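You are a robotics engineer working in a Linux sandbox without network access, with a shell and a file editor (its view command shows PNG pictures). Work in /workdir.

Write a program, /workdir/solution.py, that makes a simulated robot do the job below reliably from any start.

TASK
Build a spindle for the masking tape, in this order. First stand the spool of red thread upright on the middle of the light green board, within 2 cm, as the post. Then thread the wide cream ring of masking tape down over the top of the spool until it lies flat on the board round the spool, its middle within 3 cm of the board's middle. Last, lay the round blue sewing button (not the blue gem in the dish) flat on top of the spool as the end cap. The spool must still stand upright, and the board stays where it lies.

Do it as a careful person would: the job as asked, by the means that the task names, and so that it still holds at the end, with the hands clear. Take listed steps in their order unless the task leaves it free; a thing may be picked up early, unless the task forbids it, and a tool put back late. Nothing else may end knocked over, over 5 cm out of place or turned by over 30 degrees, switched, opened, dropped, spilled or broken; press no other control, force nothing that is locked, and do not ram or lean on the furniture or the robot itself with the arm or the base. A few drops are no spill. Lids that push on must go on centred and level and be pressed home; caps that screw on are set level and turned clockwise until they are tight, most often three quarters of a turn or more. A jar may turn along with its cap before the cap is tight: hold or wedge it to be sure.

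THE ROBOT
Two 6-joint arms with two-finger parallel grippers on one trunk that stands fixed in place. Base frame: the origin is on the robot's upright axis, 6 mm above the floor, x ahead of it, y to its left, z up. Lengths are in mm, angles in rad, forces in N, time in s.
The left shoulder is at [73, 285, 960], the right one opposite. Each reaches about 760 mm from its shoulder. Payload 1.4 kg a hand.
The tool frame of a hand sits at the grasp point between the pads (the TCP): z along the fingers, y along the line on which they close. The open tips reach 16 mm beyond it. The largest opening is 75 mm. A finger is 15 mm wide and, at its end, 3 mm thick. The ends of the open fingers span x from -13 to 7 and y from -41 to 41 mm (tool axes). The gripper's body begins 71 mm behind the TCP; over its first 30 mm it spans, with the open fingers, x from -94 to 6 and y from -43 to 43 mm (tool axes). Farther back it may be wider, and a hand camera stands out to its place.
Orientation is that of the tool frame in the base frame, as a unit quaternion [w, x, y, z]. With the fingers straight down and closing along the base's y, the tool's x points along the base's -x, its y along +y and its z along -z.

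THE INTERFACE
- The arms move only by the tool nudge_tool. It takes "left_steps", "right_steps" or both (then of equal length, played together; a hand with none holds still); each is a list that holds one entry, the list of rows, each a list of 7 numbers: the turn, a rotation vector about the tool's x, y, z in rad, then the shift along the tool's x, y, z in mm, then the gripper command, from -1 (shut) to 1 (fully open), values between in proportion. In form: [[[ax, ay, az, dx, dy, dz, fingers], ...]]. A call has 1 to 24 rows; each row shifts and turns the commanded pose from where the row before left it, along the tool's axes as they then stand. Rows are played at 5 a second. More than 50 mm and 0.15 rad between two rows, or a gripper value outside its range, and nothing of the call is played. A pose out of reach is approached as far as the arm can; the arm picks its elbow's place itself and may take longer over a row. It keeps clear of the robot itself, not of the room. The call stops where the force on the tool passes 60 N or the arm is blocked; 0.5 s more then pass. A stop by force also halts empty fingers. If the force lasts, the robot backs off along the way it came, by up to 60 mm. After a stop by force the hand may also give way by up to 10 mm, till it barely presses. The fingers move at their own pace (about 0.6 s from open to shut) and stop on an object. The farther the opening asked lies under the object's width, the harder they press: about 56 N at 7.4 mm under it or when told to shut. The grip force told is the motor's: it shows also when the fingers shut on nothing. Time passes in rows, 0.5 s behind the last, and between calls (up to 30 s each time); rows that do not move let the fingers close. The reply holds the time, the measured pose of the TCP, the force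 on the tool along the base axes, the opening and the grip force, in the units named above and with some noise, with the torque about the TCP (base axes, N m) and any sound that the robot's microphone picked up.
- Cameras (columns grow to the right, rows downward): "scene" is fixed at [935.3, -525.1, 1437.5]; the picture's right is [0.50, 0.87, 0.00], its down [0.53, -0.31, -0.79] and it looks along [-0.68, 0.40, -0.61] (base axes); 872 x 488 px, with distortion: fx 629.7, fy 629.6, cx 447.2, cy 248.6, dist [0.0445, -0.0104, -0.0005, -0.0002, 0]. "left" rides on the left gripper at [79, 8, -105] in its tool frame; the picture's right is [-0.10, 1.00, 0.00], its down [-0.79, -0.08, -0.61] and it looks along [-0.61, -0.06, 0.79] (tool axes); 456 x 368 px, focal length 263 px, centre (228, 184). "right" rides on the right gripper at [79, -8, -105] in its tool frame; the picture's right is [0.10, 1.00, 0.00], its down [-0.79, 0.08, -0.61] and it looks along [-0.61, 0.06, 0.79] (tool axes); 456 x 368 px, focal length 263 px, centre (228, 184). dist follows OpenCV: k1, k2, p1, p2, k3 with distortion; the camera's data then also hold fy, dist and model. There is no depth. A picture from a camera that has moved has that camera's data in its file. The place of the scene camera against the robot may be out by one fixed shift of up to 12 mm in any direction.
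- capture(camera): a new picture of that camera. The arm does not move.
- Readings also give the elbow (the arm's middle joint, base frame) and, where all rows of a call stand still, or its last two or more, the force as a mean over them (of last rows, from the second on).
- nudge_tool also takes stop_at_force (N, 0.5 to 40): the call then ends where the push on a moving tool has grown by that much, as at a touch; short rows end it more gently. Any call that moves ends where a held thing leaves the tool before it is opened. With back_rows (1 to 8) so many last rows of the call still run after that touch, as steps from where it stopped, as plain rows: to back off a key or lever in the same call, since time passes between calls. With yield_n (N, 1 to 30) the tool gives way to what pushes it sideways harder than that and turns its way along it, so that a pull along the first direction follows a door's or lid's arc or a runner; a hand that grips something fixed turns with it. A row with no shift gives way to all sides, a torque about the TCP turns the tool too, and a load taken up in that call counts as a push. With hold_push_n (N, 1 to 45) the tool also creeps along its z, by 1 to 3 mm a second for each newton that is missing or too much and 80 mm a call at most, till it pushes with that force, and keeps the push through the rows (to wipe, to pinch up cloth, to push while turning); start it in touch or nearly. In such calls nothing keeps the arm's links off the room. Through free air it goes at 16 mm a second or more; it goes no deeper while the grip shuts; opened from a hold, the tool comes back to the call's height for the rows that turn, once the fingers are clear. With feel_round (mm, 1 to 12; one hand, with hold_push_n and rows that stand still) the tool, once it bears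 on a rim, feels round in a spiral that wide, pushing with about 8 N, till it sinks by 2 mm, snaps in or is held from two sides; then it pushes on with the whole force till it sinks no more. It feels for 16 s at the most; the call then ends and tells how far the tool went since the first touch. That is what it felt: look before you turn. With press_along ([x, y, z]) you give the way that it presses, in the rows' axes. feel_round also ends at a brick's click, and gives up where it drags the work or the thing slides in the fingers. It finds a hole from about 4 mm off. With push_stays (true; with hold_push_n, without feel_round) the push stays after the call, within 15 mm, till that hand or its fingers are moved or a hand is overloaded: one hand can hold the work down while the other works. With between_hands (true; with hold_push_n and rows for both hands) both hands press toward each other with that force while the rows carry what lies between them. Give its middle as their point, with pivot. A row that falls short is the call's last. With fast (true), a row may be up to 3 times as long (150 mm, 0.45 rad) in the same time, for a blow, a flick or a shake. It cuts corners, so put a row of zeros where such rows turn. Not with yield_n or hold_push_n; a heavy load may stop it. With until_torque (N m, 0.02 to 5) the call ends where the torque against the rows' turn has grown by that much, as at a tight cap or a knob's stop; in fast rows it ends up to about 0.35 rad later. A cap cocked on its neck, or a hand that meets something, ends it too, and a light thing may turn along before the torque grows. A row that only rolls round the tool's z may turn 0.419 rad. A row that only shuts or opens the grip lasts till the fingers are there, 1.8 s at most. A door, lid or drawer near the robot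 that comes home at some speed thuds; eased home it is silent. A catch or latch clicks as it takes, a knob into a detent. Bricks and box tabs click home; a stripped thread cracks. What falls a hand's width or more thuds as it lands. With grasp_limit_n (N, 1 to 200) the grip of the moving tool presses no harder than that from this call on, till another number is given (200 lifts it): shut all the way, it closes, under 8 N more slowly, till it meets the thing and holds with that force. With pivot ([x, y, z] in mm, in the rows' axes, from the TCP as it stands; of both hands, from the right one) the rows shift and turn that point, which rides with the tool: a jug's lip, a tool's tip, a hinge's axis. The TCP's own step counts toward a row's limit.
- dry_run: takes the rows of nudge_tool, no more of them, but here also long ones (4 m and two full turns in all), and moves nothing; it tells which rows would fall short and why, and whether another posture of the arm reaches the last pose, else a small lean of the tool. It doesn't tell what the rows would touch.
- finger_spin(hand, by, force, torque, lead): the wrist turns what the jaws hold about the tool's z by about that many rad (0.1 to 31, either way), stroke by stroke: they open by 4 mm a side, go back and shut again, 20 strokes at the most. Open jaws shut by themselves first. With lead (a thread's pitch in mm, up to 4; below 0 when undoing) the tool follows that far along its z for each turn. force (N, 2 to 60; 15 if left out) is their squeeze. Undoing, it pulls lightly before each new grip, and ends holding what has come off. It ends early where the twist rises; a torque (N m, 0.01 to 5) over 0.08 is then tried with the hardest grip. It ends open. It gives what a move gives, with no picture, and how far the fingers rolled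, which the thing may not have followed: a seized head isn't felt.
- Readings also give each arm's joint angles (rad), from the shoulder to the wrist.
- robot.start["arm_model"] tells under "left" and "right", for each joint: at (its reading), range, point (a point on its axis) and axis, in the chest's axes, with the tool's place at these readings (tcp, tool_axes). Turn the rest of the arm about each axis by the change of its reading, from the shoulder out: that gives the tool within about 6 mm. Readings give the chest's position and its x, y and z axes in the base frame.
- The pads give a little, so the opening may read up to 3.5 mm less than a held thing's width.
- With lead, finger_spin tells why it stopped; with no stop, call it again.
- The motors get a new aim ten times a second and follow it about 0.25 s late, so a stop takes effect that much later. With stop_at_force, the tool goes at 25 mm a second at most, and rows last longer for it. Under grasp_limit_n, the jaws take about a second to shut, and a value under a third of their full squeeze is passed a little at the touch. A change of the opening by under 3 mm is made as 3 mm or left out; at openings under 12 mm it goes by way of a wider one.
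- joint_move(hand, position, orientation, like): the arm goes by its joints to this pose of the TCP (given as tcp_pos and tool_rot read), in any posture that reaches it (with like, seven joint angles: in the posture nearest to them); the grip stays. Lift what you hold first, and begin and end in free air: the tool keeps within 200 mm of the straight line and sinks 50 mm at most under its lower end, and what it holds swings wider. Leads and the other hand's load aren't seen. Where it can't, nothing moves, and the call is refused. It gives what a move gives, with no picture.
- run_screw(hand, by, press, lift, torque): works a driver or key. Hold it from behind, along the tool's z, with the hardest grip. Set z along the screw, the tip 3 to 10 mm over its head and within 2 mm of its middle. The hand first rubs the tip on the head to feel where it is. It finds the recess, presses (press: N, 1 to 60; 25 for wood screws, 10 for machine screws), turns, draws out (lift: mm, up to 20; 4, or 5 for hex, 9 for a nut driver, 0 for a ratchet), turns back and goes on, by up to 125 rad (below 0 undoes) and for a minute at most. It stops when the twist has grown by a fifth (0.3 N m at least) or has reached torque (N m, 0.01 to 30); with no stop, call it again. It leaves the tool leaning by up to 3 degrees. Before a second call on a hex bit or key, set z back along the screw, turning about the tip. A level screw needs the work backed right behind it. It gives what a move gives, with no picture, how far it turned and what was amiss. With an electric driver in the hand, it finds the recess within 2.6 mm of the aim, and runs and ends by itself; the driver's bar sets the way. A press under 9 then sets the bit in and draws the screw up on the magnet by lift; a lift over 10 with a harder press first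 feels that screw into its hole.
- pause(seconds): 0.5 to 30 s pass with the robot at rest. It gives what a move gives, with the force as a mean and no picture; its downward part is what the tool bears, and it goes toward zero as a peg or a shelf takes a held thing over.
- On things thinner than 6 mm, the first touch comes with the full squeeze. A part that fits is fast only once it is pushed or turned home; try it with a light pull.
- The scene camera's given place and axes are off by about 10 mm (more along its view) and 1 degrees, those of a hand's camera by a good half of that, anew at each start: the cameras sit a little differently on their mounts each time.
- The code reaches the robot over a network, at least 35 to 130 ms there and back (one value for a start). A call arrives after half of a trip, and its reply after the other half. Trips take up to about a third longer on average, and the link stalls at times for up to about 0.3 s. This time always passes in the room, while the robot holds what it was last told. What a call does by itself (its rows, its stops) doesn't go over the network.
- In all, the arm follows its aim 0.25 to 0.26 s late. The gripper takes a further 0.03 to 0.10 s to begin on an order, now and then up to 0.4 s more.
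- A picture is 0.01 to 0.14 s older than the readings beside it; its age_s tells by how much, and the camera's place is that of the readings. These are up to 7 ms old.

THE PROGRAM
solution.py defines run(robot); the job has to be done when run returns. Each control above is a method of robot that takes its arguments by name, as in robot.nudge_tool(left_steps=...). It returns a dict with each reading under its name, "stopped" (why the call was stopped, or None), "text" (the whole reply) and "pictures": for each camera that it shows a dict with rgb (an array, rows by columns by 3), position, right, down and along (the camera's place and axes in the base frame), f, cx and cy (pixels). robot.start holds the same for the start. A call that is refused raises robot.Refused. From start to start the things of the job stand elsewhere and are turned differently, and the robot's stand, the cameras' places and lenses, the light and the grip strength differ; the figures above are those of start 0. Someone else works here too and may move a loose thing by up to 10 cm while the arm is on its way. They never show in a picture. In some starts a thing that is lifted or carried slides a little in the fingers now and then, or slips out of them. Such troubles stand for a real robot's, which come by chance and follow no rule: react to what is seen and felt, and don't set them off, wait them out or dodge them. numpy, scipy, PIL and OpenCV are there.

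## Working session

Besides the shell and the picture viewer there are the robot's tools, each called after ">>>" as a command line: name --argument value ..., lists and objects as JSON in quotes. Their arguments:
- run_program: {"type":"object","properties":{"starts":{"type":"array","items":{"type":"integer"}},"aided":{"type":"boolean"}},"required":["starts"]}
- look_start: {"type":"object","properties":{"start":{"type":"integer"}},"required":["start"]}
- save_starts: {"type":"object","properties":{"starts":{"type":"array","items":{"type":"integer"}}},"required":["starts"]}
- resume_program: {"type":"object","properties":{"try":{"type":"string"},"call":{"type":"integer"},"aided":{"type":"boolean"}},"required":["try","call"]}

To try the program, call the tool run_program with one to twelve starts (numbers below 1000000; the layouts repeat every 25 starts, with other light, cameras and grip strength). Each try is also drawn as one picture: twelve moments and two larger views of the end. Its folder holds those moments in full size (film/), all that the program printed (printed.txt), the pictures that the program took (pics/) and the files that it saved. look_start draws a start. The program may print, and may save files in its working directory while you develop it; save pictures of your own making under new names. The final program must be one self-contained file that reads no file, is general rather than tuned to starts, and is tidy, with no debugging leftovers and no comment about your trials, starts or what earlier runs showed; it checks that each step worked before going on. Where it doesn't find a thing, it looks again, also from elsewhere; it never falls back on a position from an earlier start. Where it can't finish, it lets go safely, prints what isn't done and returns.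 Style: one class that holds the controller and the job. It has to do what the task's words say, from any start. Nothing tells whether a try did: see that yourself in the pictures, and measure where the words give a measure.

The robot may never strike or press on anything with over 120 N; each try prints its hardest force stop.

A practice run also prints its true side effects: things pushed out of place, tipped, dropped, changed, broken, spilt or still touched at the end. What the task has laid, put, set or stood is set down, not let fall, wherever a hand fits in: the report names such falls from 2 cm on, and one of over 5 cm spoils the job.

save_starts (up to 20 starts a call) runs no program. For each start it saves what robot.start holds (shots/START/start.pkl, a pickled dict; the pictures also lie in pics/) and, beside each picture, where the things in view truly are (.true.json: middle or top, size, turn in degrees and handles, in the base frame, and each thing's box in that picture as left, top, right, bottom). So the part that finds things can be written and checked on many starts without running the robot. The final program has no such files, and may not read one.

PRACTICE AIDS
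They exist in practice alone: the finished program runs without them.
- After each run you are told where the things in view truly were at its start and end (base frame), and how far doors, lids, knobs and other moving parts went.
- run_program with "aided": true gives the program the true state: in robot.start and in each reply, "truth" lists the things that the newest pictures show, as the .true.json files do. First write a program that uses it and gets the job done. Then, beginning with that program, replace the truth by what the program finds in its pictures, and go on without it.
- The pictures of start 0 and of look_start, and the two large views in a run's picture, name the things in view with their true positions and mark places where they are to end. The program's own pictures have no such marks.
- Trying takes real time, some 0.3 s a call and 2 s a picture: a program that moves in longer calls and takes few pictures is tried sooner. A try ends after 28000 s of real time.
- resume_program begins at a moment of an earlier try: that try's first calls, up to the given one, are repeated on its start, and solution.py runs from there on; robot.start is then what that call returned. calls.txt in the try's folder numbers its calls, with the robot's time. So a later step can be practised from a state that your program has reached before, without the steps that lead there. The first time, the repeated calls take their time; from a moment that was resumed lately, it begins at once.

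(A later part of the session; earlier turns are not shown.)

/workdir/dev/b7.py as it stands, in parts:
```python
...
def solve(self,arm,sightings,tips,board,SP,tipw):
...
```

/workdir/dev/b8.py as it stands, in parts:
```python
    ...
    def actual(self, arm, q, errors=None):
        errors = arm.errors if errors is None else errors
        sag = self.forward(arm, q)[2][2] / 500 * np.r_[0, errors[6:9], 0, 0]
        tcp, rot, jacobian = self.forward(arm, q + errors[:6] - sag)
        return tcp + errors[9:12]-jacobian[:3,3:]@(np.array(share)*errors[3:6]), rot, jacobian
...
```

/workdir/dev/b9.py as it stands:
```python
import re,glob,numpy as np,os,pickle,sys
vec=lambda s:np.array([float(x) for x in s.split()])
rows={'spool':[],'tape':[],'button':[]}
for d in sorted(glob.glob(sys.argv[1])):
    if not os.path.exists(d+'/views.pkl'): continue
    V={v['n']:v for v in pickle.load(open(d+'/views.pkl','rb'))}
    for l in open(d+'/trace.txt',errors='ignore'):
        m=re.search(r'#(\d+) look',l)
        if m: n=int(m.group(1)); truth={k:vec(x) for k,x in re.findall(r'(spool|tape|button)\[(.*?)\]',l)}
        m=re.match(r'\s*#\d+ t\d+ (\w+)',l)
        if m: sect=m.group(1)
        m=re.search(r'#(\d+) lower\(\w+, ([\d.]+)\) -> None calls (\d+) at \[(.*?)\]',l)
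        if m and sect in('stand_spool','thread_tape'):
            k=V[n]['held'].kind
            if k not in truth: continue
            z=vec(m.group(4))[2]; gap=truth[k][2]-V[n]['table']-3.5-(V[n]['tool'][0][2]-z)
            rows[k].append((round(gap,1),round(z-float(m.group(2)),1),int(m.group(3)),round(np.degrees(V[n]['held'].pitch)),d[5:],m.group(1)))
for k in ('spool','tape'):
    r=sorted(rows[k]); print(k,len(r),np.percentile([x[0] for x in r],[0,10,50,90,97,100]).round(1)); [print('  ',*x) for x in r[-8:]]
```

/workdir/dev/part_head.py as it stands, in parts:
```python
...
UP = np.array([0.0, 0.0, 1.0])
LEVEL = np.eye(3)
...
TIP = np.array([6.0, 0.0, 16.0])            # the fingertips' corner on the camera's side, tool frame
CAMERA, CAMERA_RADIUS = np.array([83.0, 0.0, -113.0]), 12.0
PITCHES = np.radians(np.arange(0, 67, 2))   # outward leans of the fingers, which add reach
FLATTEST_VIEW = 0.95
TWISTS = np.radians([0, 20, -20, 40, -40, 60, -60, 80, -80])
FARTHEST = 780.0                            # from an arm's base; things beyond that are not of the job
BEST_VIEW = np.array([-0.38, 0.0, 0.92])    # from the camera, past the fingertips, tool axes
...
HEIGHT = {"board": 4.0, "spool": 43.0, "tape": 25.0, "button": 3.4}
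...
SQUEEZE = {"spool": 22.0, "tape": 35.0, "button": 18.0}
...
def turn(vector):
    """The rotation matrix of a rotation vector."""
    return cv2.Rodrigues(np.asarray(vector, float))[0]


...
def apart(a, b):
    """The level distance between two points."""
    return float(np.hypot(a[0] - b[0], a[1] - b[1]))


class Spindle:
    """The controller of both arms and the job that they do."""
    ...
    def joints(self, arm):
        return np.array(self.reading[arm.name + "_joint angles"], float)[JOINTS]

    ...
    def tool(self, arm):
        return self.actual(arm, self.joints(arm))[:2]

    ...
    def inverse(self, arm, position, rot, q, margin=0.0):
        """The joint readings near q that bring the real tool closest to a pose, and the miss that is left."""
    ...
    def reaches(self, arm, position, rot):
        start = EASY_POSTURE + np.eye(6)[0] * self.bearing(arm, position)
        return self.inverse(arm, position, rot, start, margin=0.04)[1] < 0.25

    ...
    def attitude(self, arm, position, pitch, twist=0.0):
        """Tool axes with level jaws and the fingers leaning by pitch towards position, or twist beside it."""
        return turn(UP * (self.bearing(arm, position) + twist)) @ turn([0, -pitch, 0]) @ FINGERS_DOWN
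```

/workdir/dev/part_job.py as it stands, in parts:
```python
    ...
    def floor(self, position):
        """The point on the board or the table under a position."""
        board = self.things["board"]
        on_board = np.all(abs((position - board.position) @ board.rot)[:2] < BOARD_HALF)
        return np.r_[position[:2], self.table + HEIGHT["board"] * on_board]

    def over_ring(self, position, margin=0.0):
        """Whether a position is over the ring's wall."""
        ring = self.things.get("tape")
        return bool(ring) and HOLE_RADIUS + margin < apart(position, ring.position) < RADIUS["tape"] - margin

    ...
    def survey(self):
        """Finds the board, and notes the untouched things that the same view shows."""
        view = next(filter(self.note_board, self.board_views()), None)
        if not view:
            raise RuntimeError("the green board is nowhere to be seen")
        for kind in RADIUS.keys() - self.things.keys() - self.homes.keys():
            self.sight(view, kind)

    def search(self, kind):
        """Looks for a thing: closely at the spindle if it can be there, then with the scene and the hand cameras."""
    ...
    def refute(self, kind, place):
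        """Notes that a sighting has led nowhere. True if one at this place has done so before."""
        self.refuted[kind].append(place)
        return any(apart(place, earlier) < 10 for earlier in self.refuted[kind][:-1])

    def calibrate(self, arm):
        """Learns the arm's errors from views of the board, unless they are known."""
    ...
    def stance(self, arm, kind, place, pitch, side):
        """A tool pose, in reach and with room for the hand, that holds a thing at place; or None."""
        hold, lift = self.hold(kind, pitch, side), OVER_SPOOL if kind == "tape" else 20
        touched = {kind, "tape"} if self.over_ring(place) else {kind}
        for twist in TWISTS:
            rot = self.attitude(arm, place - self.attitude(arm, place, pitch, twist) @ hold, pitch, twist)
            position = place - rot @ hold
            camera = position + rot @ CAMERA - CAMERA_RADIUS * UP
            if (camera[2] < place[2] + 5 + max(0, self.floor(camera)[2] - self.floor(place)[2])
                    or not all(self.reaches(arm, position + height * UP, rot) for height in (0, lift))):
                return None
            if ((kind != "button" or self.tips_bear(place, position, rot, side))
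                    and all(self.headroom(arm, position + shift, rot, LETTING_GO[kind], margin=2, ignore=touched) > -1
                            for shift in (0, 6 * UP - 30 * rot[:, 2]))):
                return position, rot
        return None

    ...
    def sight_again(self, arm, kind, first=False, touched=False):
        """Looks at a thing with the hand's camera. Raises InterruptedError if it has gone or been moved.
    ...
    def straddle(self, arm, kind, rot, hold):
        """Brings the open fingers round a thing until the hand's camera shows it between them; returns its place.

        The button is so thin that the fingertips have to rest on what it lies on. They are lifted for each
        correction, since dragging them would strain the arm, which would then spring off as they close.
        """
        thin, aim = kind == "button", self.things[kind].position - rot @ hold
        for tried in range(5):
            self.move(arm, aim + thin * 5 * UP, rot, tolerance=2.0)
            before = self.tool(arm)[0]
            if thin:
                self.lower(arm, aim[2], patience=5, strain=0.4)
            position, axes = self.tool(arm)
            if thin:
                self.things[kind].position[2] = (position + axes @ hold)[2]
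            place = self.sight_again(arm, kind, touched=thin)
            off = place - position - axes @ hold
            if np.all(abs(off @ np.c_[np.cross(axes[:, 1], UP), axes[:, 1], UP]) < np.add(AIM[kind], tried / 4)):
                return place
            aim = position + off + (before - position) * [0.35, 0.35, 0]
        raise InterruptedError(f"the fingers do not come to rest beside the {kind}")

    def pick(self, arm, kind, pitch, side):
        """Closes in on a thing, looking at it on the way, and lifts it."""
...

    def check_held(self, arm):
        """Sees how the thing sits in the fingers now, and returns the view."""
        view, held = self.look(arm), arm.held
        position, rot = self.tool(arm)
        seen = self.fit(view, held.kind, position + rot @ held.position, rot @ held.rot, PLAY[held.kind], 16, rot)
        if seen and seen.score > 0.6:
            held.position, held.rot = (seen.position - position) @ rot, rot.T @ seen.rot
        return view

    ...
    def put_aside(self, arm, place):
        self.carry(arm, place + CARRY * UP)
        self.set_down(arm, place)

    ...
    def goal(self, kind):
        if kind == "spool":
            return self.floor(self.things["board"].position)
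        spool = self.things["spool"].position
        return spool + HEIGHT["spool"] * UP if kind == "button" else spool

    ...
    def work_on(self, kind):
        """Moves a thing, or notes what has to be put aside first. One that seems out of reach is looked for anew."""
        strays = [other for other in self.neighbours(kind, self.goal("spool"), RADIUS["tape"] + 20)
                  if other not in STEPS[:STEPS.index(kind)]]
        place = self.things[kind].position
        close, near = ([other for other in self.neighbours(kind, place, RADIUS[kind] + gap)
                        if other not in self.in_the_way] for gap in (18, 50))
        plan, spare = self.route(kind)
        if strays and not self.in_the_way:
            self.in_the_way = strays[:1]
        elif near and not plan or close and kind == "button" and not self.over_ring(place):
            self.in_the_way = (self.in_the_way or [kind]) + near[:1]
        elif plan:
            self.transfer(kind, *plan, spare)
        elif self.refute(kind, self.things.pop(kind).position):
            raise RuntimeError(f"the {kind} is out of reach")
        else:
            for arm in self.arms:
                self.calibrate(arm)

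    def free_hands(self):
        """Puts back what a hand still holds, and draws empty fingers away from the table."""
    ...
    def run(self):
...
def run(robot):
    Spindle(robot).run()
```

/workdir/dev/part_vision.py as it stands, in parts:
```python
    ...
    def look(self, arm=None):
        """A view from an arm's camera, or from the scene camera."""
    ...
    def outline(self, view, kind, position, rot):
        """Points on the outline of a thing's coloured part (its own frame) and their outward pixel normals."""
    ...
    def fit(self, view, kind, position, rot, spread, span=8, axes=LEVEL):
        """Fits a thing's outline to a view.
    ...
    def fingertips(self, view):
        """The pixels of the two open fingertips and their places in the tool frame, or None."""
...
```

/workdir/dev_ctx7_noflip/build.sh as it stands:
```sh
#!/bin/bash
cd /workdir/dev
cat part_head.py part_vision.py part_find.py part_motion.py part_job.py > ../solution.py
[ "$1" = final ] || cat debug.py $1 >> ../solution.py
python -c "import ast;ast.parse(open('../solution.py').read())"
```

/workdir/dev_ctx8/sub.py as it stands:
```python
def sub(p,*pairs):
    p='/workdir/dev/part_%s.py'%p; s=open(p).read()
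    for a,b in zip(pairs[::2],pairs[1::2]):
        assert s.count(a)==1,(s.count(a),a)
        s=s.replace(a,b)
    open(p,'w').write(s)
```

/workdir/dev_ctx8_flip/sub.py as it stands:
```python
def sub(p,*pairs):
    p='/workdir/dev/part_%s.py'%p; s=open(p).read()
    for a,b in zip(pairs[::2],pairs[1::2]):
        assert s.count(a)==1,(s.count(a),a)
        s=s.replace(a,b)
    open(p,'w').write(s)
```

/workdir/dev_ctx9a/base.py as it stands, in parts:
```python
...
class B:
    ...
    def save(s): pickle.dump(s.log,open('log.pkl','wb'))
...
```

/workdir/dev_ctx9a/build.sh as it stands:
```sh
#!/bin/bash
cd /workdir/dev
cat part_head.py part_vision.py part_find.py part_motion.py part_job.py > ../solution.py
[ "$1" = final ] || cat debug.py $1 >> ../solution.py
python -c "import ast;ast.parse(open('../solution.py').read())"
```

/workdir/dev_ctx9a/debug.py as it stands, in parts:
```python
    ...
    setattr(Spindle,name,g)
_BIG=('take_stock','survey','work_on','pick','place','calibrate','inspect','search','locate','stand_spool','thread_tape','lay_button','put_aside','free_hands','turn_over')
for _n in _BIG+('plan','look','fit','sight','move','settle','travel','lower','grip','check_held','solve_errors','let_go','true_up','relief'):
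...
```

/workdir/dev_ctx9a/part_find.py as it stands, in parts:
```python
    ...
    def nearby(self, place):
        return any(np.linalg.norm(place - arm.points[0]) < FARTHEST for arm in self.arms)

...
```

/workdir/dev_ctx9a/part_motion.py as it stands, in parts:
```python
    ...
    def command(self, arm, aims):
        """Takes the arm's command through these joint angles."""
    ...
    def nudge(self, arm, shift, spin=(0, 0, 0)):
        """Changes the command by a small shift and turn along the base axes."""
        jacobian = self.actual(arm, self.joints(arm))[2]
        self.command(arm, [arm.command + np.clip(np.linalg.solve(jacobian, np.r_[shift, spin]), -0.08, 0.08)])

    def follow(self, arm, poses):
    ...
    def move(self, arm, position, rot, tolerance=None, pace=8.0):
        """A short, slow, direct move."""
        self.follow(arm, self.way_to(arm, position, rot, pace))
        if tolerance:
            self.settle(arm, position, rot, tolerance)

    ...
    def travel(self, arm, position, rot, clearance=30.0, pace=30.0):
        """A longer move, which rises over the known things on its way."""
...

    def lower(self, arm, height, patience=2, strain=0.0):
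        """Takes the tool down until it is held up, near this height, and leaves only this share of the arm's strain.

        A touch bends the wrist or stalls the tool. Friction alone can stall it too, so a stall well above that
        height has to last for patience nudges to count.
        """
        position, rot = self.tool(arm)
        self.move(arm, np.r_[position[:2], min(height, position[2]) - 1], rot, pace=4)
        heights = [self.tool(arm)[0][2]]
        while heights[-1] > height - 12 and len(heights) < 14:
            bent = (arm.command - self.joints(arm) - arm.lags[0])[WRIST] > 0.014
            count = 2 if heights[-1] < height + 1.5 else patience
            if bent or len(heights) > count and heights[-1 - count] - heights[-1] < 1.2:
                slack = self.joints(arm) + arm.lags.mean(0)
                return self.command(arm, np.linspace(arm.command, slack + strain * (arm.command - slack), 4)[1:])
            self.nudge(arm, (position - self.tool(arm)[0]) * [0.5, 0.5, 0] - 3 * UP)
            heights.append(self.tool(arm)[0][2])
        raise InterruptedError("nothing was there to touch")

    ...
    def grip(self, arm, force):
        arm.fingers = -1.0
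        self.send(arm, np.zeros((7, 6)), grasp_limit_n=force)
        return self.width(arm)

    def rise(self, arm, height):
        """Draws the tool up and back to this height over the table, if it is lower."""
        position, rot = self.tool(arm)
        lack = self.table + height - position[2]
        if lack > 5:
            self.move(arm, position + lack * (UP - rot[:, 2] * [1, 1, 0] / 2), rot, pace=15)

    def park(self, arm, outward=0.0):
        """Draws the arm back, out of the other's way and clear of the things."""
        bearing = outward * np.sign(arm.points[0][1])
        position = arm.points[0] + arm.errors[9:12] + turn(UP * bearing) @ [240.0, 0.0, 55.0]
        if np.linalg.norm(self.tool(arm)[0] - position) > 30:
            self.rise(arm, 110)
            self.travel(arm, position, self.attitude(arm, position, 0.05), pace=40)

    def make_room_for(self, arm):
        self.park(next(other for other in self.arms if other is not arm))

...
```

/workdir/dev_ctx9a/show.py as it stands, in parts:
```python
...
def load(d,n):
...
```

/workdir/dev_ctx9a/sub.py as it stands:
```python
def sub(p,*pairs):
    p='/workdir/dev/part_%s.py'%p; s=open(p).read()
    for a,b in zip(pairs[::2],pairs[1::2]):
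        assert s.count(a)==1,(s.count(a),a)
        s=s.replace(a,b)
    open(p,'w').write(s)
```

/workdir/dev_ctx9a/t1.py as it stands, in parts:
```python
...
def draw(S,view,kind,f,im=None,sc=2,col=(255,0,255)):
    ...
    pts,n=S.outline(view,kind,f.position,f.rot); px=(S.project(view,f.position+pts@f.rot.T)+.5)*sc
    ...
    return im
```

View /tmp/m.png

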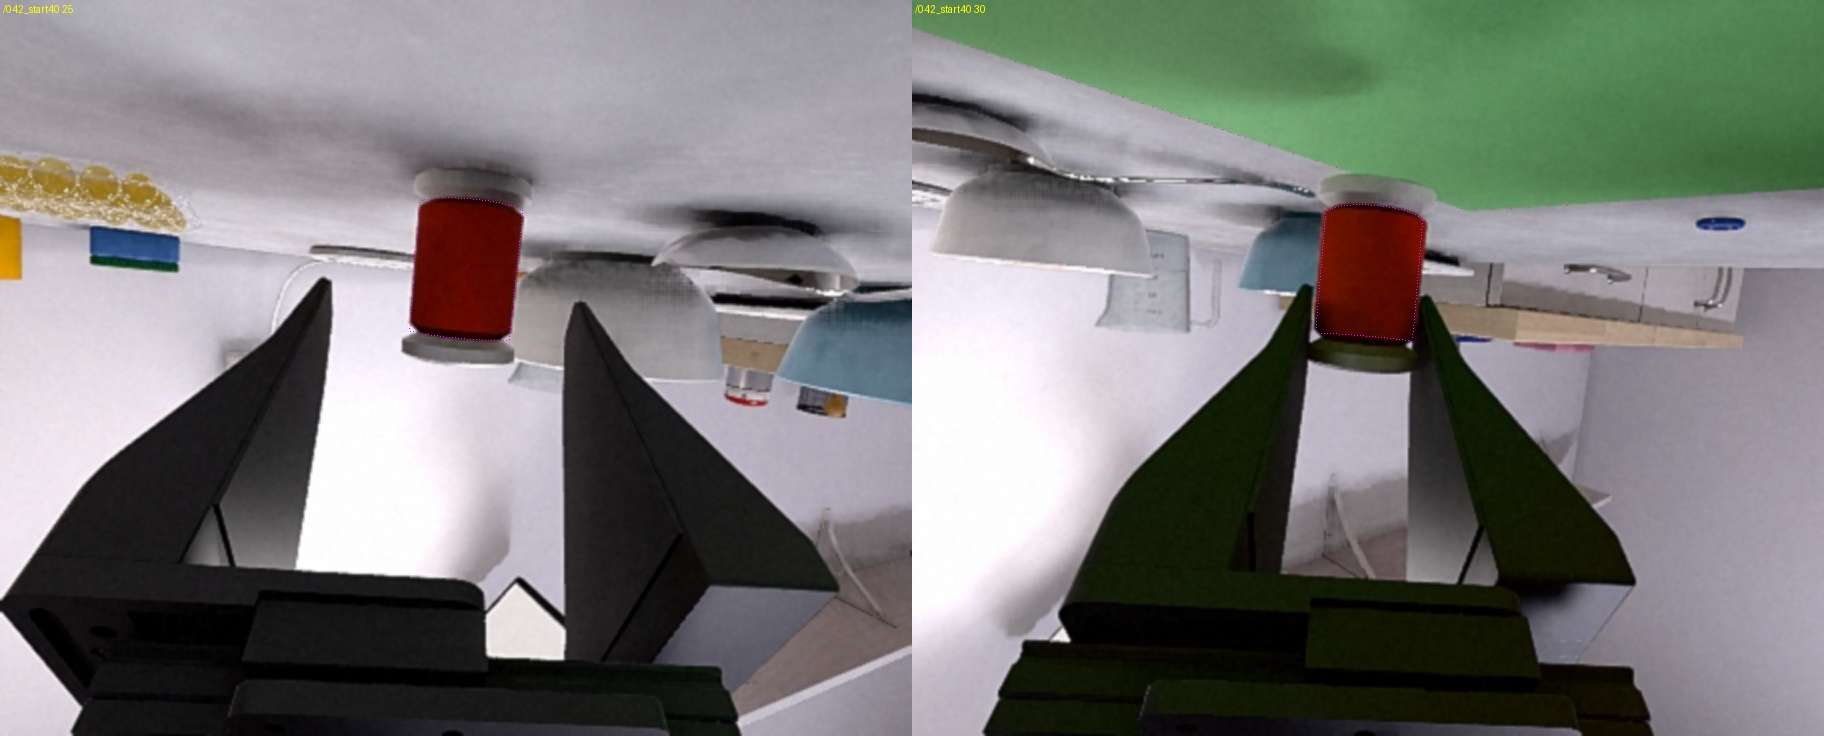

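```bash
cd /workdir && python - <<'EOF'
exec(open('dev/sub.py').read())
sub('motion','''        jacobian = self.actual(arm, self.joints(arm))[2]
        self.command(arm, [arm.command + np.clip(np.linalg.solve(jacobian, np.r_[shift, spin]), -0.08, 0.08)])
''','''        q = np.clip(self.joints(arm), arm.low, arm.high)
        position, rot, _ = self.actual(arm, q)
        self.command(arm, [arm.command + self.inverse(arm, position + shift, turn(spin) @ rot, q)[0] - q])
''','''    def lower(self, arm, height, patience=2, strain=0.0):''','''    def lower(self, arm, height, strain=0.0):''',
'''        height has to last for patience nudges to count.''','''        height has to last longer to count.''',
'''height + 1.5 else patience''','''height + 1.5 else 5''')
sub('job','''aim[2], patience=5, strain=0.4)''','''aim[2], strain=0.4)''',
'''        """A tool pose, in reach and with room for the hand, that holds a thing at place; or None."""
''','''        """A tool pose, in reach and with room for the hand, that holds a thing at place; or None.

        At the flattest pitch, a thing that seems just out of reach is worth a closer look.
        """
''','''        touched = {kind, "tape"} if self.over_ring(place) else {kind}
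''','''        touched, leeway = {kind, "tape"} if self.over_ring(place) else {kind}, 16 * (pitch == PITCHES[-1])
''','''                    or not all(self.reaches(arm, position + height * UP, rot) for height in (0, lift))):''',
'''                    or not all(self.reaches(arm, position + up * UP - leeway * rot[:, 2], rot) for up in (0, lift))):''',
'''        for tried in range(5):
            self.move(arm, aim + thin''','''        for tried in range(5):
            if self.inverse(arm, aim, rot, self.joints(arm))[1] > 1.2:
                raise InterruptedError(f"the {kind} is farther off than it seemed")
            self.move(arm, aim + thin''')
EOF
dev/build.sh && python dev/a4.py | grep -E "^(15|19|22)"
```

```text
15 spool ('right', 62, 0, 'twist 0') None
15 tape ('right', 44, np.float64(-1.0), 'twist 5') None
15 button ('left', 18, 0, 'twist 0') None
19 spool ('right', 64, 0, 'twist 0') None
19 tape ('right', 34, np.float64(-1.0), 'twist 5') None
19 button ('left', 44, 0, 'twist 0') None
22 spool ('right', 62, 0, 'twist 0') None
22 tape ('right', 54, np.float64(-1.0), 'twist 4') None
22 button ('left', 46, -1, 'twist 1') None
```

>>> run_program --starts '[44,19,69,94,119,144,47,97,122,147,90,115]' --aided true

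```text
start 44: the program ran to its end; ended at 175 s after 132 calls; force stops 0; side effects: none; picture: runs/043_start44/film.png
truly, at the start (base frame, mm): thread spool middle [782.0, -225.0, 806.0], turned 136.0 degrees; small green backdrop board middle [592.0, -40.0, 787.0], turned -88.0 degrees; masking tape middle [571.0, -366.0, 797.0], turned 156.0 degrees; button middle [639.0, 195.0, 787.0], turned 96.0 degrees
truly, at the end (base frame, mm): thread spool middle [594.0, -40.0, 810.0], turned 157.0 degrees; small green backdrop board middle [592.0, -40.0, 787.0], turned -88.0 degrees; masking tape middle [597.0, -31.0, 801.0], turned -169.0 degrees; button middle [596.0, -43.0, 834.0], turned 73.0 degrees
truly, parts that move: rubber roll turns from 0 (shut) to 360 (open) degrees: 0 at the start, 0 to 0 on the way, 0 at the end; kitchen scale tare button slides from 0 (shut) to 2 (open) mm: -0 at the start, -0 to -0 on the way, -0 at the end
The spindle is built.
calls 132 real 198

start 19: the program ran to its end; ended at 166 s after 120 calls; force stops 0; side effects: none; picture: runs/043_start19/film.png
truly, at the start (base frame, mm): thread spool middle [782.0, -225.0, 806.0], turned 136.0 degrees; small green backdrop board middle [592.0, -40.0, 787.0], turned -88.0 degrees; masking tape middle [571.0, -366.0, 797.0], turned 156.0 degrees; button middle [639.0, 195.0, 787.0], turned 96.0 degrees
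truly, at the end (base frame, mm): thread spool middle [592.0, -39.0, 810.0], turned 157.0 degrees; small green backdrop board middle [592.0, -40.0, 787.0], turned -88.0 degrees; masking tape middle [595.0, -31.0, 801.0], turned -166.0 degrees; button middle [596.0, -42.0, 834.0], turned 70.0 degrees
truly, parts that move: rubber roll turns from 0 (shut) to 360 (open) degrees: 0 at the start, 0 to 0 on the way, 0 at the end; kitchen scale tare button slides from 0 (shut) to 2 (open) mm: -0 at the start, -0 to -0 on the way, -0 at the end
The spindle is built.
calls 120 real 189

start 69: the program ran to its end; ended at 234 s after 183 calls; force stops 0; side effects: none; picture: runs/043_start69/film.png
truly, at the start (base frame, mm): thread spool middle [782.0, -225.0, 806.0], turned 136.0 degrees; small green backdrop board middle [592.0, -40.0, 787.0], turned -88.0 degrees; masking tape middle [571.0, -366.0, 797.0], turned 156.0 degrees; button middle [639.0, 195.0, 787.0], turned 96.0 degrees
truly, at the end (base frame, mm): thread spool middle [589.0, -41.0, 810.0], turned 157.0 degrees; small green backdrop board middle [592.0, -40.0, 787.0], turned -88.0 degrees; masking tape middle [593.0, -34.0, 801.0], turned -163.0 degrees; button middle [591.0, -42.0, 834.0], turned 74.0 degrees
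truly, parts that move: rubber roll turns from 0 (shut) to 360 (open) degrees: 0 at the start, 0 to 0 on the way, 0 at the end; kitchen scale tare button slides from 0 (shut) to 2 (open) mm: -0 at the start, -0 to -0 on the way, -0 at the end
Trying again: the tape is not where it was
Trying again: the tape slipped out of the fingers
The spindle is built.
calls 183 real 268

start 94: the program ran to its end; ended at 181 s after 138 calls; force stops 0; side effects: none; picture: runs/043_start94/film.png
truly, at the start (base frame, mm): thread spool middle [782.0, -225.0, 806.0], turned 136.0 degrees; small green backdrop board middle [592.0, -40.0, 787.0], turned -88.0 degrees; masking tape middle [571.0, -366.0, 797.0], turned 156.0 degrees; button middle [639.0, 195.0, 787.0], turned 96.0 degrees
truly, at the end (base frame, mm): thread spool middle [592.0, -41.0, 810.0], turned 157.0 degrees; small green backdrop board middle [592.0, -40.0, 787.0], turned -88.0 degrees; masking tape middle [593.0, -37.0, 801.0], turned -168.0 degrees; button middle [594.0, -43.0, 834.0], turned 73.0 degrees
truly, parts that move: rubber roll turns from 0 (shut) to 360 (open) degrees: 0 at the start, 0 to 0 on the way, 0 at the end; kitchen scale tare button slides from 0 (shut) to 2 (open) mm: -0 at the start, -0 to -0 on the way, -0 at the end
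The spindle is built.
calls 138 real 204

start 119: the program ran to its end; ended at 174 s after 135 calls; force stops 0; side effects: none; picture: runs/043_start119/film.png
truly, at the start (base frame, mm): thread spool middle [782.0, -225.0, 806.0], turned 136.0 degrees; small green backdrop board middle [592.0, -40.0, 787.0], turned -88.0 degrees; masking tape middle [571.0, -366.0, 797.0], turned 156.0 degrees; button middle [639.0, 195.0, 787.0], turned 96.0 degrees
truly, at the end (base frame, mm): thread spool middle [588.0, -42.0, 810.0], turned 157.0 degrees; small green backdrop board middle [592.0, -40.0, 787.0], turned -88.0 degrees; masking tape middle [590.0, -34.0, 801.0], turned -165.0 degrees; button middle [590.0, -47.0, 834.0], turned 73.0 degrees
truly, parts that move: rubber roll turns from 0 (shut) to 360 (open) degrees: 0 at the start, 0 to 0 on the way, 0 at the end; kitchen scale tare button slides from 0 (shut) to 2 (open) mm: -0 at the start, -0 to -0 on the way, -0 at the end
The spindle is built.
calls 135 real 200

start 144: the program ran to its end; ended at 205 s after 147 calls; force stops 0; side effects: none; picture: runs/043_start144/film.png
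truly, at the start (base frame, mm): thread spool middle [782.0, -225.0, 806.0], turned 136.0 degrees; small green backdrop board middle [592.0, -40.0, 787.0], turned -88.0 degrees; masking tape middle [571.0, -366.0, 797.0], turned 156.0 degrees; button middle [639.0, 195.0, 787.0], turned 96.0 degrees
truly, at the end (base frame, mm): thread spool middle [591.0, -42.0, 810.0], turned 157.0 degrees; small green backdrop board middle [592.0, -40.0, 787.0], turned -88.0 degrees; masking tape middle [595.0, -35.0, 801.0], turned -167.0 degrees; button middle [587.0, -42.0, 834.0], turned 73.0 degrees
truly, parts that move: rubber roll turns from 0 (shut) to 360 (open) degrees: 0 at the start, 0 to 0 on the way, 0 at the end; kitchen scale tare button slides from 0 (shut) to 2 (open) mm: -0 at the start, -0 to -0 on the way, -0 at the end
Trying again: the spool is not where it was
The spindle is built.
calls 147 real 223

start 47: the program ran to its end; ended at 184 s after 133 calls; force stops 0; side effects: none; picture: runs/043_start47/film.png
truly, at the start (base frame, mm): thread spool middle [752.0, -120.0, 807.0], turned -161.0 degrees; small green backdrop board middle [612.0, 109.0, 788.0], turned -179.0 degrees; masking tape middle [660.0, -372.0, 798.0], turned -21.0 degrees; button middle [714.0, 218.0, 787.0], turned 166.0 degrees
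truly, at the end (base frame, mm): thread spool middle [610.0, 109.0, 811.0], turned -139.0 degrees; small green backdrop board middle [612.0, 109.0, 788.0], turned -179.0 degrees; masking tape middle [610.0, 118.0, 802.0], turned 24.0 degrees; button middle [610.0, 108.0, 834.0], turned 155.0 degrees
truly, parts that move: kitchen scale tare button slides from 0 (shut) to 2 (open) mm: -0 at the start, -0 to -0 on the way, -0 at the end; rubber roll turns from 0 (shut) to 360 (open) degrees: 0 at the start, 0 to 0 on the way, 0 at the end
The spindle is built.
calls 133 real 205

start 97: the program ran to its end; ended at 208 s after 126 calls; force stops 0; side effects: none; picture: runs/043_start97/film.png
truly, at the start (base frame, mm): thread spool middle [752.0, -120.0, 807.0], turned -161.0 degrees; small green backdrop board middle [612.0, 109.0, 788.0], turned -179.0 degrees; masking tape middle [660.0, -372.0, 798.0], turned -21.0 degrees; button middle [714.0, 218.0, 787.0], turned 166.0 degrees
truly, at the end (base frame, mm): thread spool middle [604.0, 103.0, 811.0], turned -139.0 degrees; small green backdrop board middle [612.0, 109.0, 788.0], turned -179.0 degrees; masking tape middle [604.0, 111.0, 802.0], turned 22.0 degrees; button middle [771.0, 237.0, 787.0], turned 158.0 degrees
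truly, parts that move: rubber roll turns from 0 (shut) to 360 (open) degrees: 0 at the start, 0 to 0 on the way, 0 at the end; kitchen scale tare button slides from 0 (shut) to 2 (open) mm: -0 at the start, -0 to -0 on the way, -0 at the end
Trying again: the button is not where it was
Not placed: button (the button is out of reach).
calls 126 real 232

start 122: the program ran to its end; ended at 176 s after 135 calls; force stops 0; side effects: none; picture: runs/043_start122/film.png
truly, at the start (base frame, mm): thread spool middle [752.0, -120.0, 807.0], turned -161.0 degrees; small green backdrop board middle [612.0, 109.0, 788.0], turned -179.0 degrees; masking tape middle [660.0, -372.0, 798.0], turned -21.0 degrees; button middle [714.0, 218.0, 787.0], turned 166.0 degrees
truly, at the end (base frame, mm): thread spool middle [613.0, 111.0, 811.0], turned -139.0 degrees; small green backdrop board middle [612.0, 109.0, 788.0], turned -179.0 degrees; masking tape middle [609.0, 122.0, 802.0], turned 22.0 degrees; button middle [616.0, 110.0, 834.0], turned 134.0 degrees
truly, parts that move: kitchen scale tare button slides from 0 (shut) to 2 (open) mm: -0 at the start, -0 to -0 on the way, -0 at the end; rubber roll turns from 0 (shut) to 360 (open) degrees: 0 at the start, 0 to 0 on the way, 0 at the end
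The spindle is built.
calls 135 real 209

start 147: the program ran to its end; ended at 187 s after 148 calls; force stops 0; side effects: none; picture: runs/043_start147/film.png
truly, at the start (base frame, mm): thread spool middle [752.0, -120.0, 807.0], turned -161.0 degrees; small green backdrop board middle [612.0, 109.0, 788.0], turned -179.0 degrees; masking tape middle [660.0, -372.0, 798.0], turned -21.0 degrees; button middle [714.0, 218.0, 787.0], turned 166.0 degrees
truly, at the end (base frame, mm): thread spool middle [604.0, 105.0, 811.0], turned -138.0 degrees; small green backdrop board middle [612.0, 109.0, 788.0], turned -179.0 degrees; masking tape middle [607.0, 119.0, 802.0], turned 30.0 degrees; button middle [601.0, 104.0, 834.0], turned 154.0 degrees
truly, parts that move: kitchen scale tare button slides from 0 (shut) to 2 (open) mm: -0 at the start, -0 to -0 on the way, -0 at the end; rubber roll turns from 0 (shut) to 360 (open) degrees: 0 at the start, 0 to 0 on the way, 0 at the end
Trying again: the tape is not where it was
The spindle is built.
calls 148 real 213

start 90: the program ran to its end; ended at 179 s after 130 calls; force stops 0; side effects: none; picture: runs/043_start90/film.png
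truly, at the start (base frame, mm): thread spool middle [733.0, -43.0, 809.0], turned -144.0 degrees; small green backdrop board middle [546.0, 107.0, 790.0], turned -92.0 degrees; masking tape middle [592.0, -224.0, 800.0], turned -35.0 degrees; button middle [534.0, 332.0, 790.0], turned 42.0 degrees
truly, at the end (base frame, mm): thread spool middle [538.0, 100.0, 813.0], turned -127.0 degrees; small green backdrop board middle [546.0, 107.0, 790.0], turned -92.0 degrees; masking tape middle [540.0, 108.0, 804.0], turned -5.0 degrees; button middle [539.0, 98.0, 837.0], turned 16.0 degrees
truly, parts that move: kitchen scale tare button slides from 0 (shut) to 2 (open) mm: -0 at the start, -0 to -0 on the way, -0 at the end; rubber roll turns from 0 (shut) to 360 (open) degrees: 0 at the start, 0 to 0 on the way, 0 at the end
The spindle is built.
calls 130 real 202

start 115: the program ran to its end; ended at 170 s after 127 calls; force stops 0; side effects: none; picture: runs/043_start115/film.png
truly, at the start (base frame, mm): thread spool middle [733.0, -43.0, 809.0], turned -144.0 degrees; small green backdrop board middle [546.0, 107.0, 790.0], turned -92.0 degrees; masking tape middle [592.0, -224.0, 800.0], turned -35.0 degrees; button middle [534.0, 332.0, 790.0], turned 42.0 degrees
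truly, at the end (base frame, mm): thread spool middle [541.0, 102.0, 813.0], turned -129.0 degrees; small green backdrop board middle [546.0, 107.0, 790.0], turned -92.0 degrees; masking tape middle [542.0, 111.0, 804.0], turned -1.0 degrees; button middle [542.0, 100.0, 837.0], turned 15.0 degrees
truly, parts that move: kitchen scale tare button slides from 0 (shut) to 2 (open) mm: -0 at the start, -0 to -0 on the way, -0 at the end; rubber roll turns from 0 (shut) to 360 (open) degrees: 0 at the start, 0 to 0 on the way, 0 at the end
The spindle is built.
calls 127 real 192
```

```bash
cd /workdir && cp -r dev dev_ctx9b && python - <<'EOF'
exec(open('dev/sub.py').read())
sub('head','''FLATTEST_VIEW = 0.95
''','''FLATTEST_VIEW = 0.95
SLIDING_PITCH, SLIDING_ROLL = 1.1, 1.0      # rolled so, the camera clears the table that the fingertips touch
''')
sub('job','''    def check_held(self, arm):
''','''    def slide_closer(self, kind):
        """Draws a thing that is too far off to be gripped towards the robot, under the shut fingertips."""
        place = self.things[kind].position
        arm = min(self.arms, key=lambda each: apart(place, each.points[0]))
        rot = max((self.attitude(arm, place, SLIDING_PITCH) @ turn([0, 0, way * SLIDING_ROLL]) for way in (-1, 1)),
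                  key=lambda axes: apart(place + axes @ CAMERA, self.goal("spool")))
        touch, inward = (HEIGHT[kind] + 2) * UP - rot @ TIP, -rot[:, 2] * [1, 1, 0]
        if kind != "button" or not self.reaches(arm, place + touch + 15 * inward, rot):
            raise RuntimeError(f"the {kind} is out of reach")
        self.make_room_for(arm)
        self.rise(arm, 90)
        self.grip(arm, SQUEEZE[kind])
        self.travel(arm, place + touch + 10 * UP - 100 * rot[:, 2], rot)
        for back in (40, 0, 0):
            place = self.sight_again(arm, kind, first=back > 0)
            self.move(arm, place + touch + 10 * UP - back * rot[:, 2], rot, tolerance=3)
        self.lower(arm, place[2] + touch[2], strain=1.0)
        self.move(arm, self.tool(arm)[0] + 70 * inward - 4 * UP, rot, pace=4)
        self.things[kind].position = place + 70 * inward
        self.move(arm, self.tool(arm)[0] + 40 * UP, rot)

    def check_held(self, arm):
''','''        elif self.refute(kind, self.things.pop(kind).position):
            raise RuntimeError(f"the {kind} is out of reach")
        else:
''','''        elif self.refute(kind, place):
            self.slide_closer(kind)
        else:
            del self.things[kind]
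''')
s=open('dev/debug.py').read().replace("'turn_over')","'slide_closer')"); open('dev/debug.py','w').write(s)
EOF
dev/build.sh; grep -a -B12 -A3 XX runs/043_start144/trace.txt | cut -c1-200; python dev/b9.py 'runs/043*'
```

```text
    #16 travel(right, [671.8 -231.9 880.1], R(p64.0), clearance=10, pace=30) -> None calls 1 err [-0.220 -0.414 -2.983]
    #17 look -> view17 spool[793.2 -216.1 783.0] t0 tape[582.2 -357.1 783.0] t0 button[650.2 203.9 783.8] t0
    #17 sight(view17, spool, [787.3 -219.1 783.5], 140, False) -> <[784.2 -221.9 788.0] tilt 0.0 s0.94/0.94> 
    #18 travel(right, [731.1 -227.6 853.9], R(p64.0), clearance=10, pace=12) -> None calls 1 err [1.251 0.662 1.757]
    #19 look -> view19 spool[793.2 -216.1 783.0] t0 tape[582.2 -357.1 783.0] t0 button[650.2 203.9 783.8] t0
    #19 sight(view19, spool, [784.2 -221.9 788.0], 140, False) -> <[790.1 -220.7 784.9] tilt 0.0 s0.90/0.90> 
      #20 settle(right, [754.9 -224.5 848.1], R(p64.0), 4) -> None calls 0 err [0.425 -0.088 0.857]
    #20 move(right, [754.9 -224.5 848.1], R(p64.0), tolerance=4) -> None calls 1 err [0.425 -0.088 0.857]
      #24 settle(right, [781.7 -221.6 828.9], R(p64.0), 2.00) -> None calls 3 err [0.560 -0.298 -1.133]
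    #24 move(right, [781.7 -221.6 828.9], R(p64.0), tolerance=2.00) -> None calls 4 err [0.560 -0.298 -1.133]
    #25 look -> view25 spool[793.2 -216.1 783.0] t0 tape[582.2 -357.1 783.0] t0 button[650.2 203.9 783.8] t0
    #25 sight(view25, spool, [790.1 -220.7 784.9], 140, False) -> None 
    XX #25 pick InterruptedError('the spool is not where it was')
#25 t33 take_stock()
  #25 t33 free_hands()
    #27 move(right, [752.9 -225.0 893.5], R(p63.9), pace=15) -> None calls 1 err [0.5 -4.3 -3.7]
spool 12 [-1.6 -1.2  0.3  1.2  1.6  1.8]
   0.2 0.1 4 62 043_start115 38
   0.3 -0.5 4 66 043_start144 58
   0.3 0.0 6 66 043_start94 52
   0.6 -1.2 7 58 043_start47 43
   0.6 0.3 4 66 043_start19 43
   0.7 0.2 4 64 043_start119 44
   1.2 -2.1 4 64 043_start69 52
   1.8 -0.5 4 58 043_start122 36
tape 12 [-0.8 -0.5  1.2  2.4  3.1  3.4]
   0.7 2.0 4 50 043_start97 76
   1.1 1.3 4 38 043_start19 73
   1.3 2.9 3 50 043_start147 81
   1.6 2.0 4 52 043_start122 69
   1.8 1.0 4 36 043_start144 93
   2.2 2.1 6 52 043_start47 81
   2.4 2.9 4 42 043_start115 78
   3.4 3.9 6 42 043_start90 76
```

>>> run_program --starts '[72,97]' --aided true

```text
start 72: the program ran to its end; ended at 193 s after 139 calls; force stops 0; side effects: none; picture: runs/044_start72/film.png
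truly, at the start (base frame, mm): thread spool middle [752.0, -120.0, 807.0], turned -161.0 degrees; small green backdrop board middle [612.0, 109.0, 788.0], turned -179.0 degrees; masking tape middle [660.0, -372.0, 798.0], turned -21.0 degrees; button middle [714.0, 218.0, 787.0], turned 166.0 degrees
truly, at the end (base frame, mm): thread spool middle [604.0, 103.0, 811.0], turned -139.0 degrees; small green backdrop board middle [612.0, 109.0, 788.0], turned -179.0 degrees; masking tape middle [601.0, 105.0, 802.0], turned 25.0 degrees; button middle [604.0, 101.0, 834.0], turned 156.0 degrees
truly, parts that move: rubber roll turns from 0 (shut) to 360 (open) degrees: 0 at the start, 0 to 0 on the way, 0 at the end; kitchen scale tare button slides from 0 (shut) to 2 (open) mm: -0 at the start, -0 to -0 on the way, -0 at the end
The spindle is built.
calls 139 real 184

start 97: the program ran to its end; ended at 208 s after 152 calls; force stops 0; side effects: none; picture: runs/044_start97/film.png
truly, at the start (base frame, mm): thread spool middle [752.0, -120.0, 807.0], turned -161.0 degrees; small green backdrop board middle [612.0, 109.0, 788.0], turned -179.0 degrees; masking tape middle [660.0, -372.0, 798.0], turned -21.0 degrees; button middle [714.0, 218.0, 787.0], turned 166.0 degrees
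truly, at the end (base frame, mm): thread spool middle [605.0, 104.0, 811.0], turned -140.0 degrees; small green backdrop board middle [612.0, 109.0, 788.0], turned -179.0 degrees; masking tape middle [612.0, 115.0, 802.0], turned 35.0 degrees; button middle [606.0, 103.0, 834.0], turned 163.0 degrees
truly, parts that move: rubber roll turns from 0 (shut) to 360 (open) degrees: 0 at the start, 0 to 0 on the way, 0 at the end; kitchen scale tare button slides from 0 (shut) to 2 (open) mm: -0 at the start, -0 to -0 on the way, -0 at the end
Trying again: the tape slipped out of the fingers
The spindle is built.
calls 152 real 193
```

```bash
cd /workdir && cat > dev/b10.py <<'EOF'
__name__='x'; exec(open('/workdir/dev/show.py').read())
v,view=load('runs/043_start144',25); near=np.array([790.1,-220.7,784.9])
print(view.eye,S.nearby(near),np.linalg.norm(near-S.arms[0].points[0]))
f=S.fit(view,'spool',near,LEVEL,np.array([30,30,5,0,0,0])); print(f and (f.position,f.score,f.share))
f=f or SimpleNamespace(position=near,rot=LEVEL)
print(S.outline(view,'spool',near,LEVEL)[0].shape)
Image.fromarray(draw(S,view,'spool',f,None,2)).save('/tmp/m.png')
EOF
python dev/b10.py; ls dev/hack*; cat > dev/hack20.py <<'EOF'
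def HACK(robot):
    S=Spindle(robot); S.survey(); arm=S.arms[1]; S.calibrate(arm)
    if 'button' not in S.things: S.search('button')
    base=arm.points[0]+arm.errors[9:12]; u=turn(UP*-0.06)@[1.,0,0]
    spot=S.floor(base+675*u)
    for _ in range(4):
        try:
            if 'button' not in S.things: S.search('button')
            plan=S.plan('button',S.things['button'].position,spot)
            S.pick(arm,'button',*plan[1:]); S.put_aside(arm,spot); break
        except InterruptedError: S.free_hands()
    S.grip(arm,18); rot=S.attitude(arm,spot,1.1)@turn([0,0,1.0])
    if (rot@CAMERA)[1]<0: rot=S.attitude(arm,spot,1.1)@turn([0,0,-1.0])
    touch=5.4*UP-rot@TIP; place=spot
    S.rise(arm,60)
    for back in (60,20,0,0):
        S.move(arm,place+touch+10*UP-back*rot[:,2],rot,tolerance=3); place=S.sight_again(arm,'button',True)
    S.lower(arm,place[2]+touch[2],strain=1.0)
    S.move(arm,S.tool(arm)[0]+50*u-3*UP,rot,pace=4); S.move(arm,S.tool(arm)[0]+40*UP,rot)
    S.park(arm); del S.things['button']; del S.homes['button']; S.run()
EOF
dev/build.sh hack20.py
```

```text
[ 655.9  -240.38  805.56] True 746.5156419901729
None
(150, 3)
dev/hack1.py
dev/hack10.py
dev/hack2.py
dev/hack3.py
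dev/hack5.py
dev/hack6.py
dev/hack7.py
dev/hack8.py
dev/hack9.py
```

View /tmp/m.png

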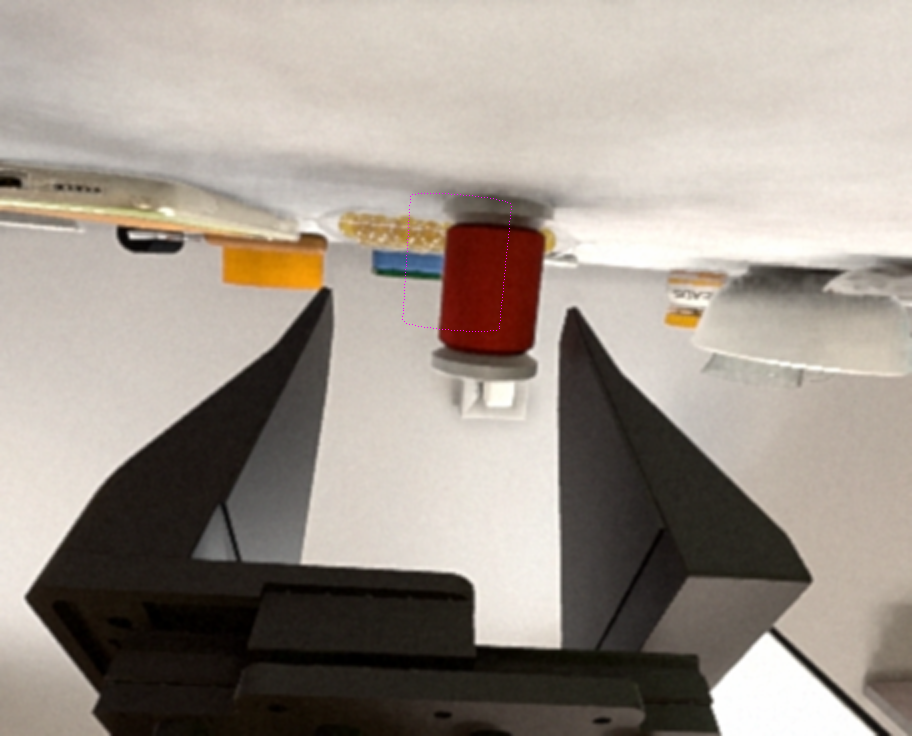

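>>> run_program --starts '[22,47,9]' --aided true

```text
start 22: the program ran to its end; ended at 258 s after 189 calls; force stops 0; side effects: none; picture: runs/045_start22/film.png
truly, at the start (base frame, mm): thread spool middle [752.0, -120.0, 807.0], turned -161.0 degrees; small green backdrop board middle [612.0, 109.0, 788.0], turned -179.0 degrees; masking tape middle [660.0, -372.0, 798.0], turned -21.0 degrees; button middle [714.0, 218.0, 787.0], turned 166.0 degrees
truly, at the end (base frame, mm): thread spool middle [613.0, 109.0, 811.0], turned -140.0 degrees; small green backdrop board middle [612.0, 109.0, 788.0], turned -179.0 degrees; masking tape middle [613.0, 120.0, 802.0], turned 31.0 degrees; button middle [611.0, 110.0, 834.0], turned 155.0 degrees
truly, parts that move: kitchen scale tare button slides from 0 (shut) to 2 (open) mm: -0 at the start, -0 to -0 on the way, -0 at the end
Trying again: the tape is not where it was
The spindle is built.
calls 189 real 266

start 47: the program ran to its end; ended at 338 s after 238 calls; force stops 0; side effects: none; picture: runs/045_start47/film.png
truly, at the start (base frame, mm): thread spool middle [752.0, -120.0, 807.0], turned -161.0 degrees; small green backdrop board middle [612.0, 109.0, 788.0], turned -179.0 degrees; masking tape middle [660.0, -372.0, 798.0], turned -21.0 degrees; button middle [714.0, 218.0, 787.0], turned 166.0 degrees
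truly, at the end (base frame, mm): thread spool middle [614.0, 111.0, 811.0], turned -140.0 degrees; small green backdrop board middle [612.0, 109.0, 788.0], turned -179.0 degrees; masking tape middle [610.0, 120.0, 802.0], turned 23.0 degrees; button middle [613.0, 108.0, 834.0], turned 114.0 degrees
truly, parts that move: kitchen scale tare button slides from 0 (shut) to 2 (open) mm: -0 at the start, -0 to -0 on the way, -0 at the end; rubber roll turns from 0 (shut) to 360 (open) degrees: 0 at the start, 0 to 0 on the way, 0 at the end
Trying again: the spool is not where it was
The spindle is built.
calls 238 real 340

start 9: the program ran to its end; ended at 259 s after 196 calls; force stops 0; side effects: none; picture: runs/045_start9/film.png
truly, at the start (base frame, mm): thread spool middle [653.0, -268.0, 803.0], turned 5.0 degrees; small green backdrop board middle [567.0, 23.0, 784.0], turned -107.0 degrees; masking tape middle [517.0, -294.0, 794.0], turned -69.0 degrees; button middle [674.0, 244.0, 783.0], turned 136.0 degrees
truly, at the end (base frame, mm): thread spool middle [570.0, 24.0, 807.0], turned 34.0 degrees; small green backdrop board middle [567.0, 23.0, 784.0], turned -107.0 degrees; masking tape middle [571.0, 31.0, 798.0], turned -33.0 degrees; button middle [571.0, 21.0, 830.0], turned 114.0 degrees
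truly, parts that move: kitchen scale tare button slides from 0 (shut) to 2 (open) mm: -0 at the start, -0 to -0 on the way, -0 at the end; rubber roll turns from 0 (shut) to 360 (open) degrees: 0 at the start, 0 to 0 on the way, 0 at the end
The spindle is built.
calls 196 real 256
```

```bash
cd /workdir && for s in 22 47 9; do awk '/slide_closer/{f=1} f{print} /pick\(/{if(f)g=1} /look/{if(g)exit}' runs/045_start$s/trace.txt | grep -a -v settle | sed 's/ spool\[.* button/ button/' | cut -c1-170; done;  grep -a -B8 XX runs/045_start47/trace.txt | cut -c1-200
```

```text
  #128 t182 thread_tape(right)
    #130 travel(right, [660.2 41.5 864.7], R(p52.0), clearance=16, pace=18) -> None calls 2 err [-0.3 -2.0 -4.2]
      #131 look -> view131 spool[621.3 100.6 809.2] t0 tape[673.3 3.6 836.2] t1 button[758.3 237.6 805.0] t0
      #131 fit tape -> <[681.6 1.0 840.0] tilt 0.3 s0.99/0.80> 
    #131 check_held(right) -> view131 tool [15.8 -44.3 12.7] world <[681.6 1.0 840.0] tilt 0.3> w 18.4
      #131 fit board -> <[609.0 104.5 803.1] tilt 2.4 s0.75/0.12> 
    #131 true_up(view131) -> True 
    #131 sight(view131, spool, [623.3 101.8 809.7], within=20) -> None 
    XX #131 thread_tape InterruptedError('the spool is not where it was')
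```

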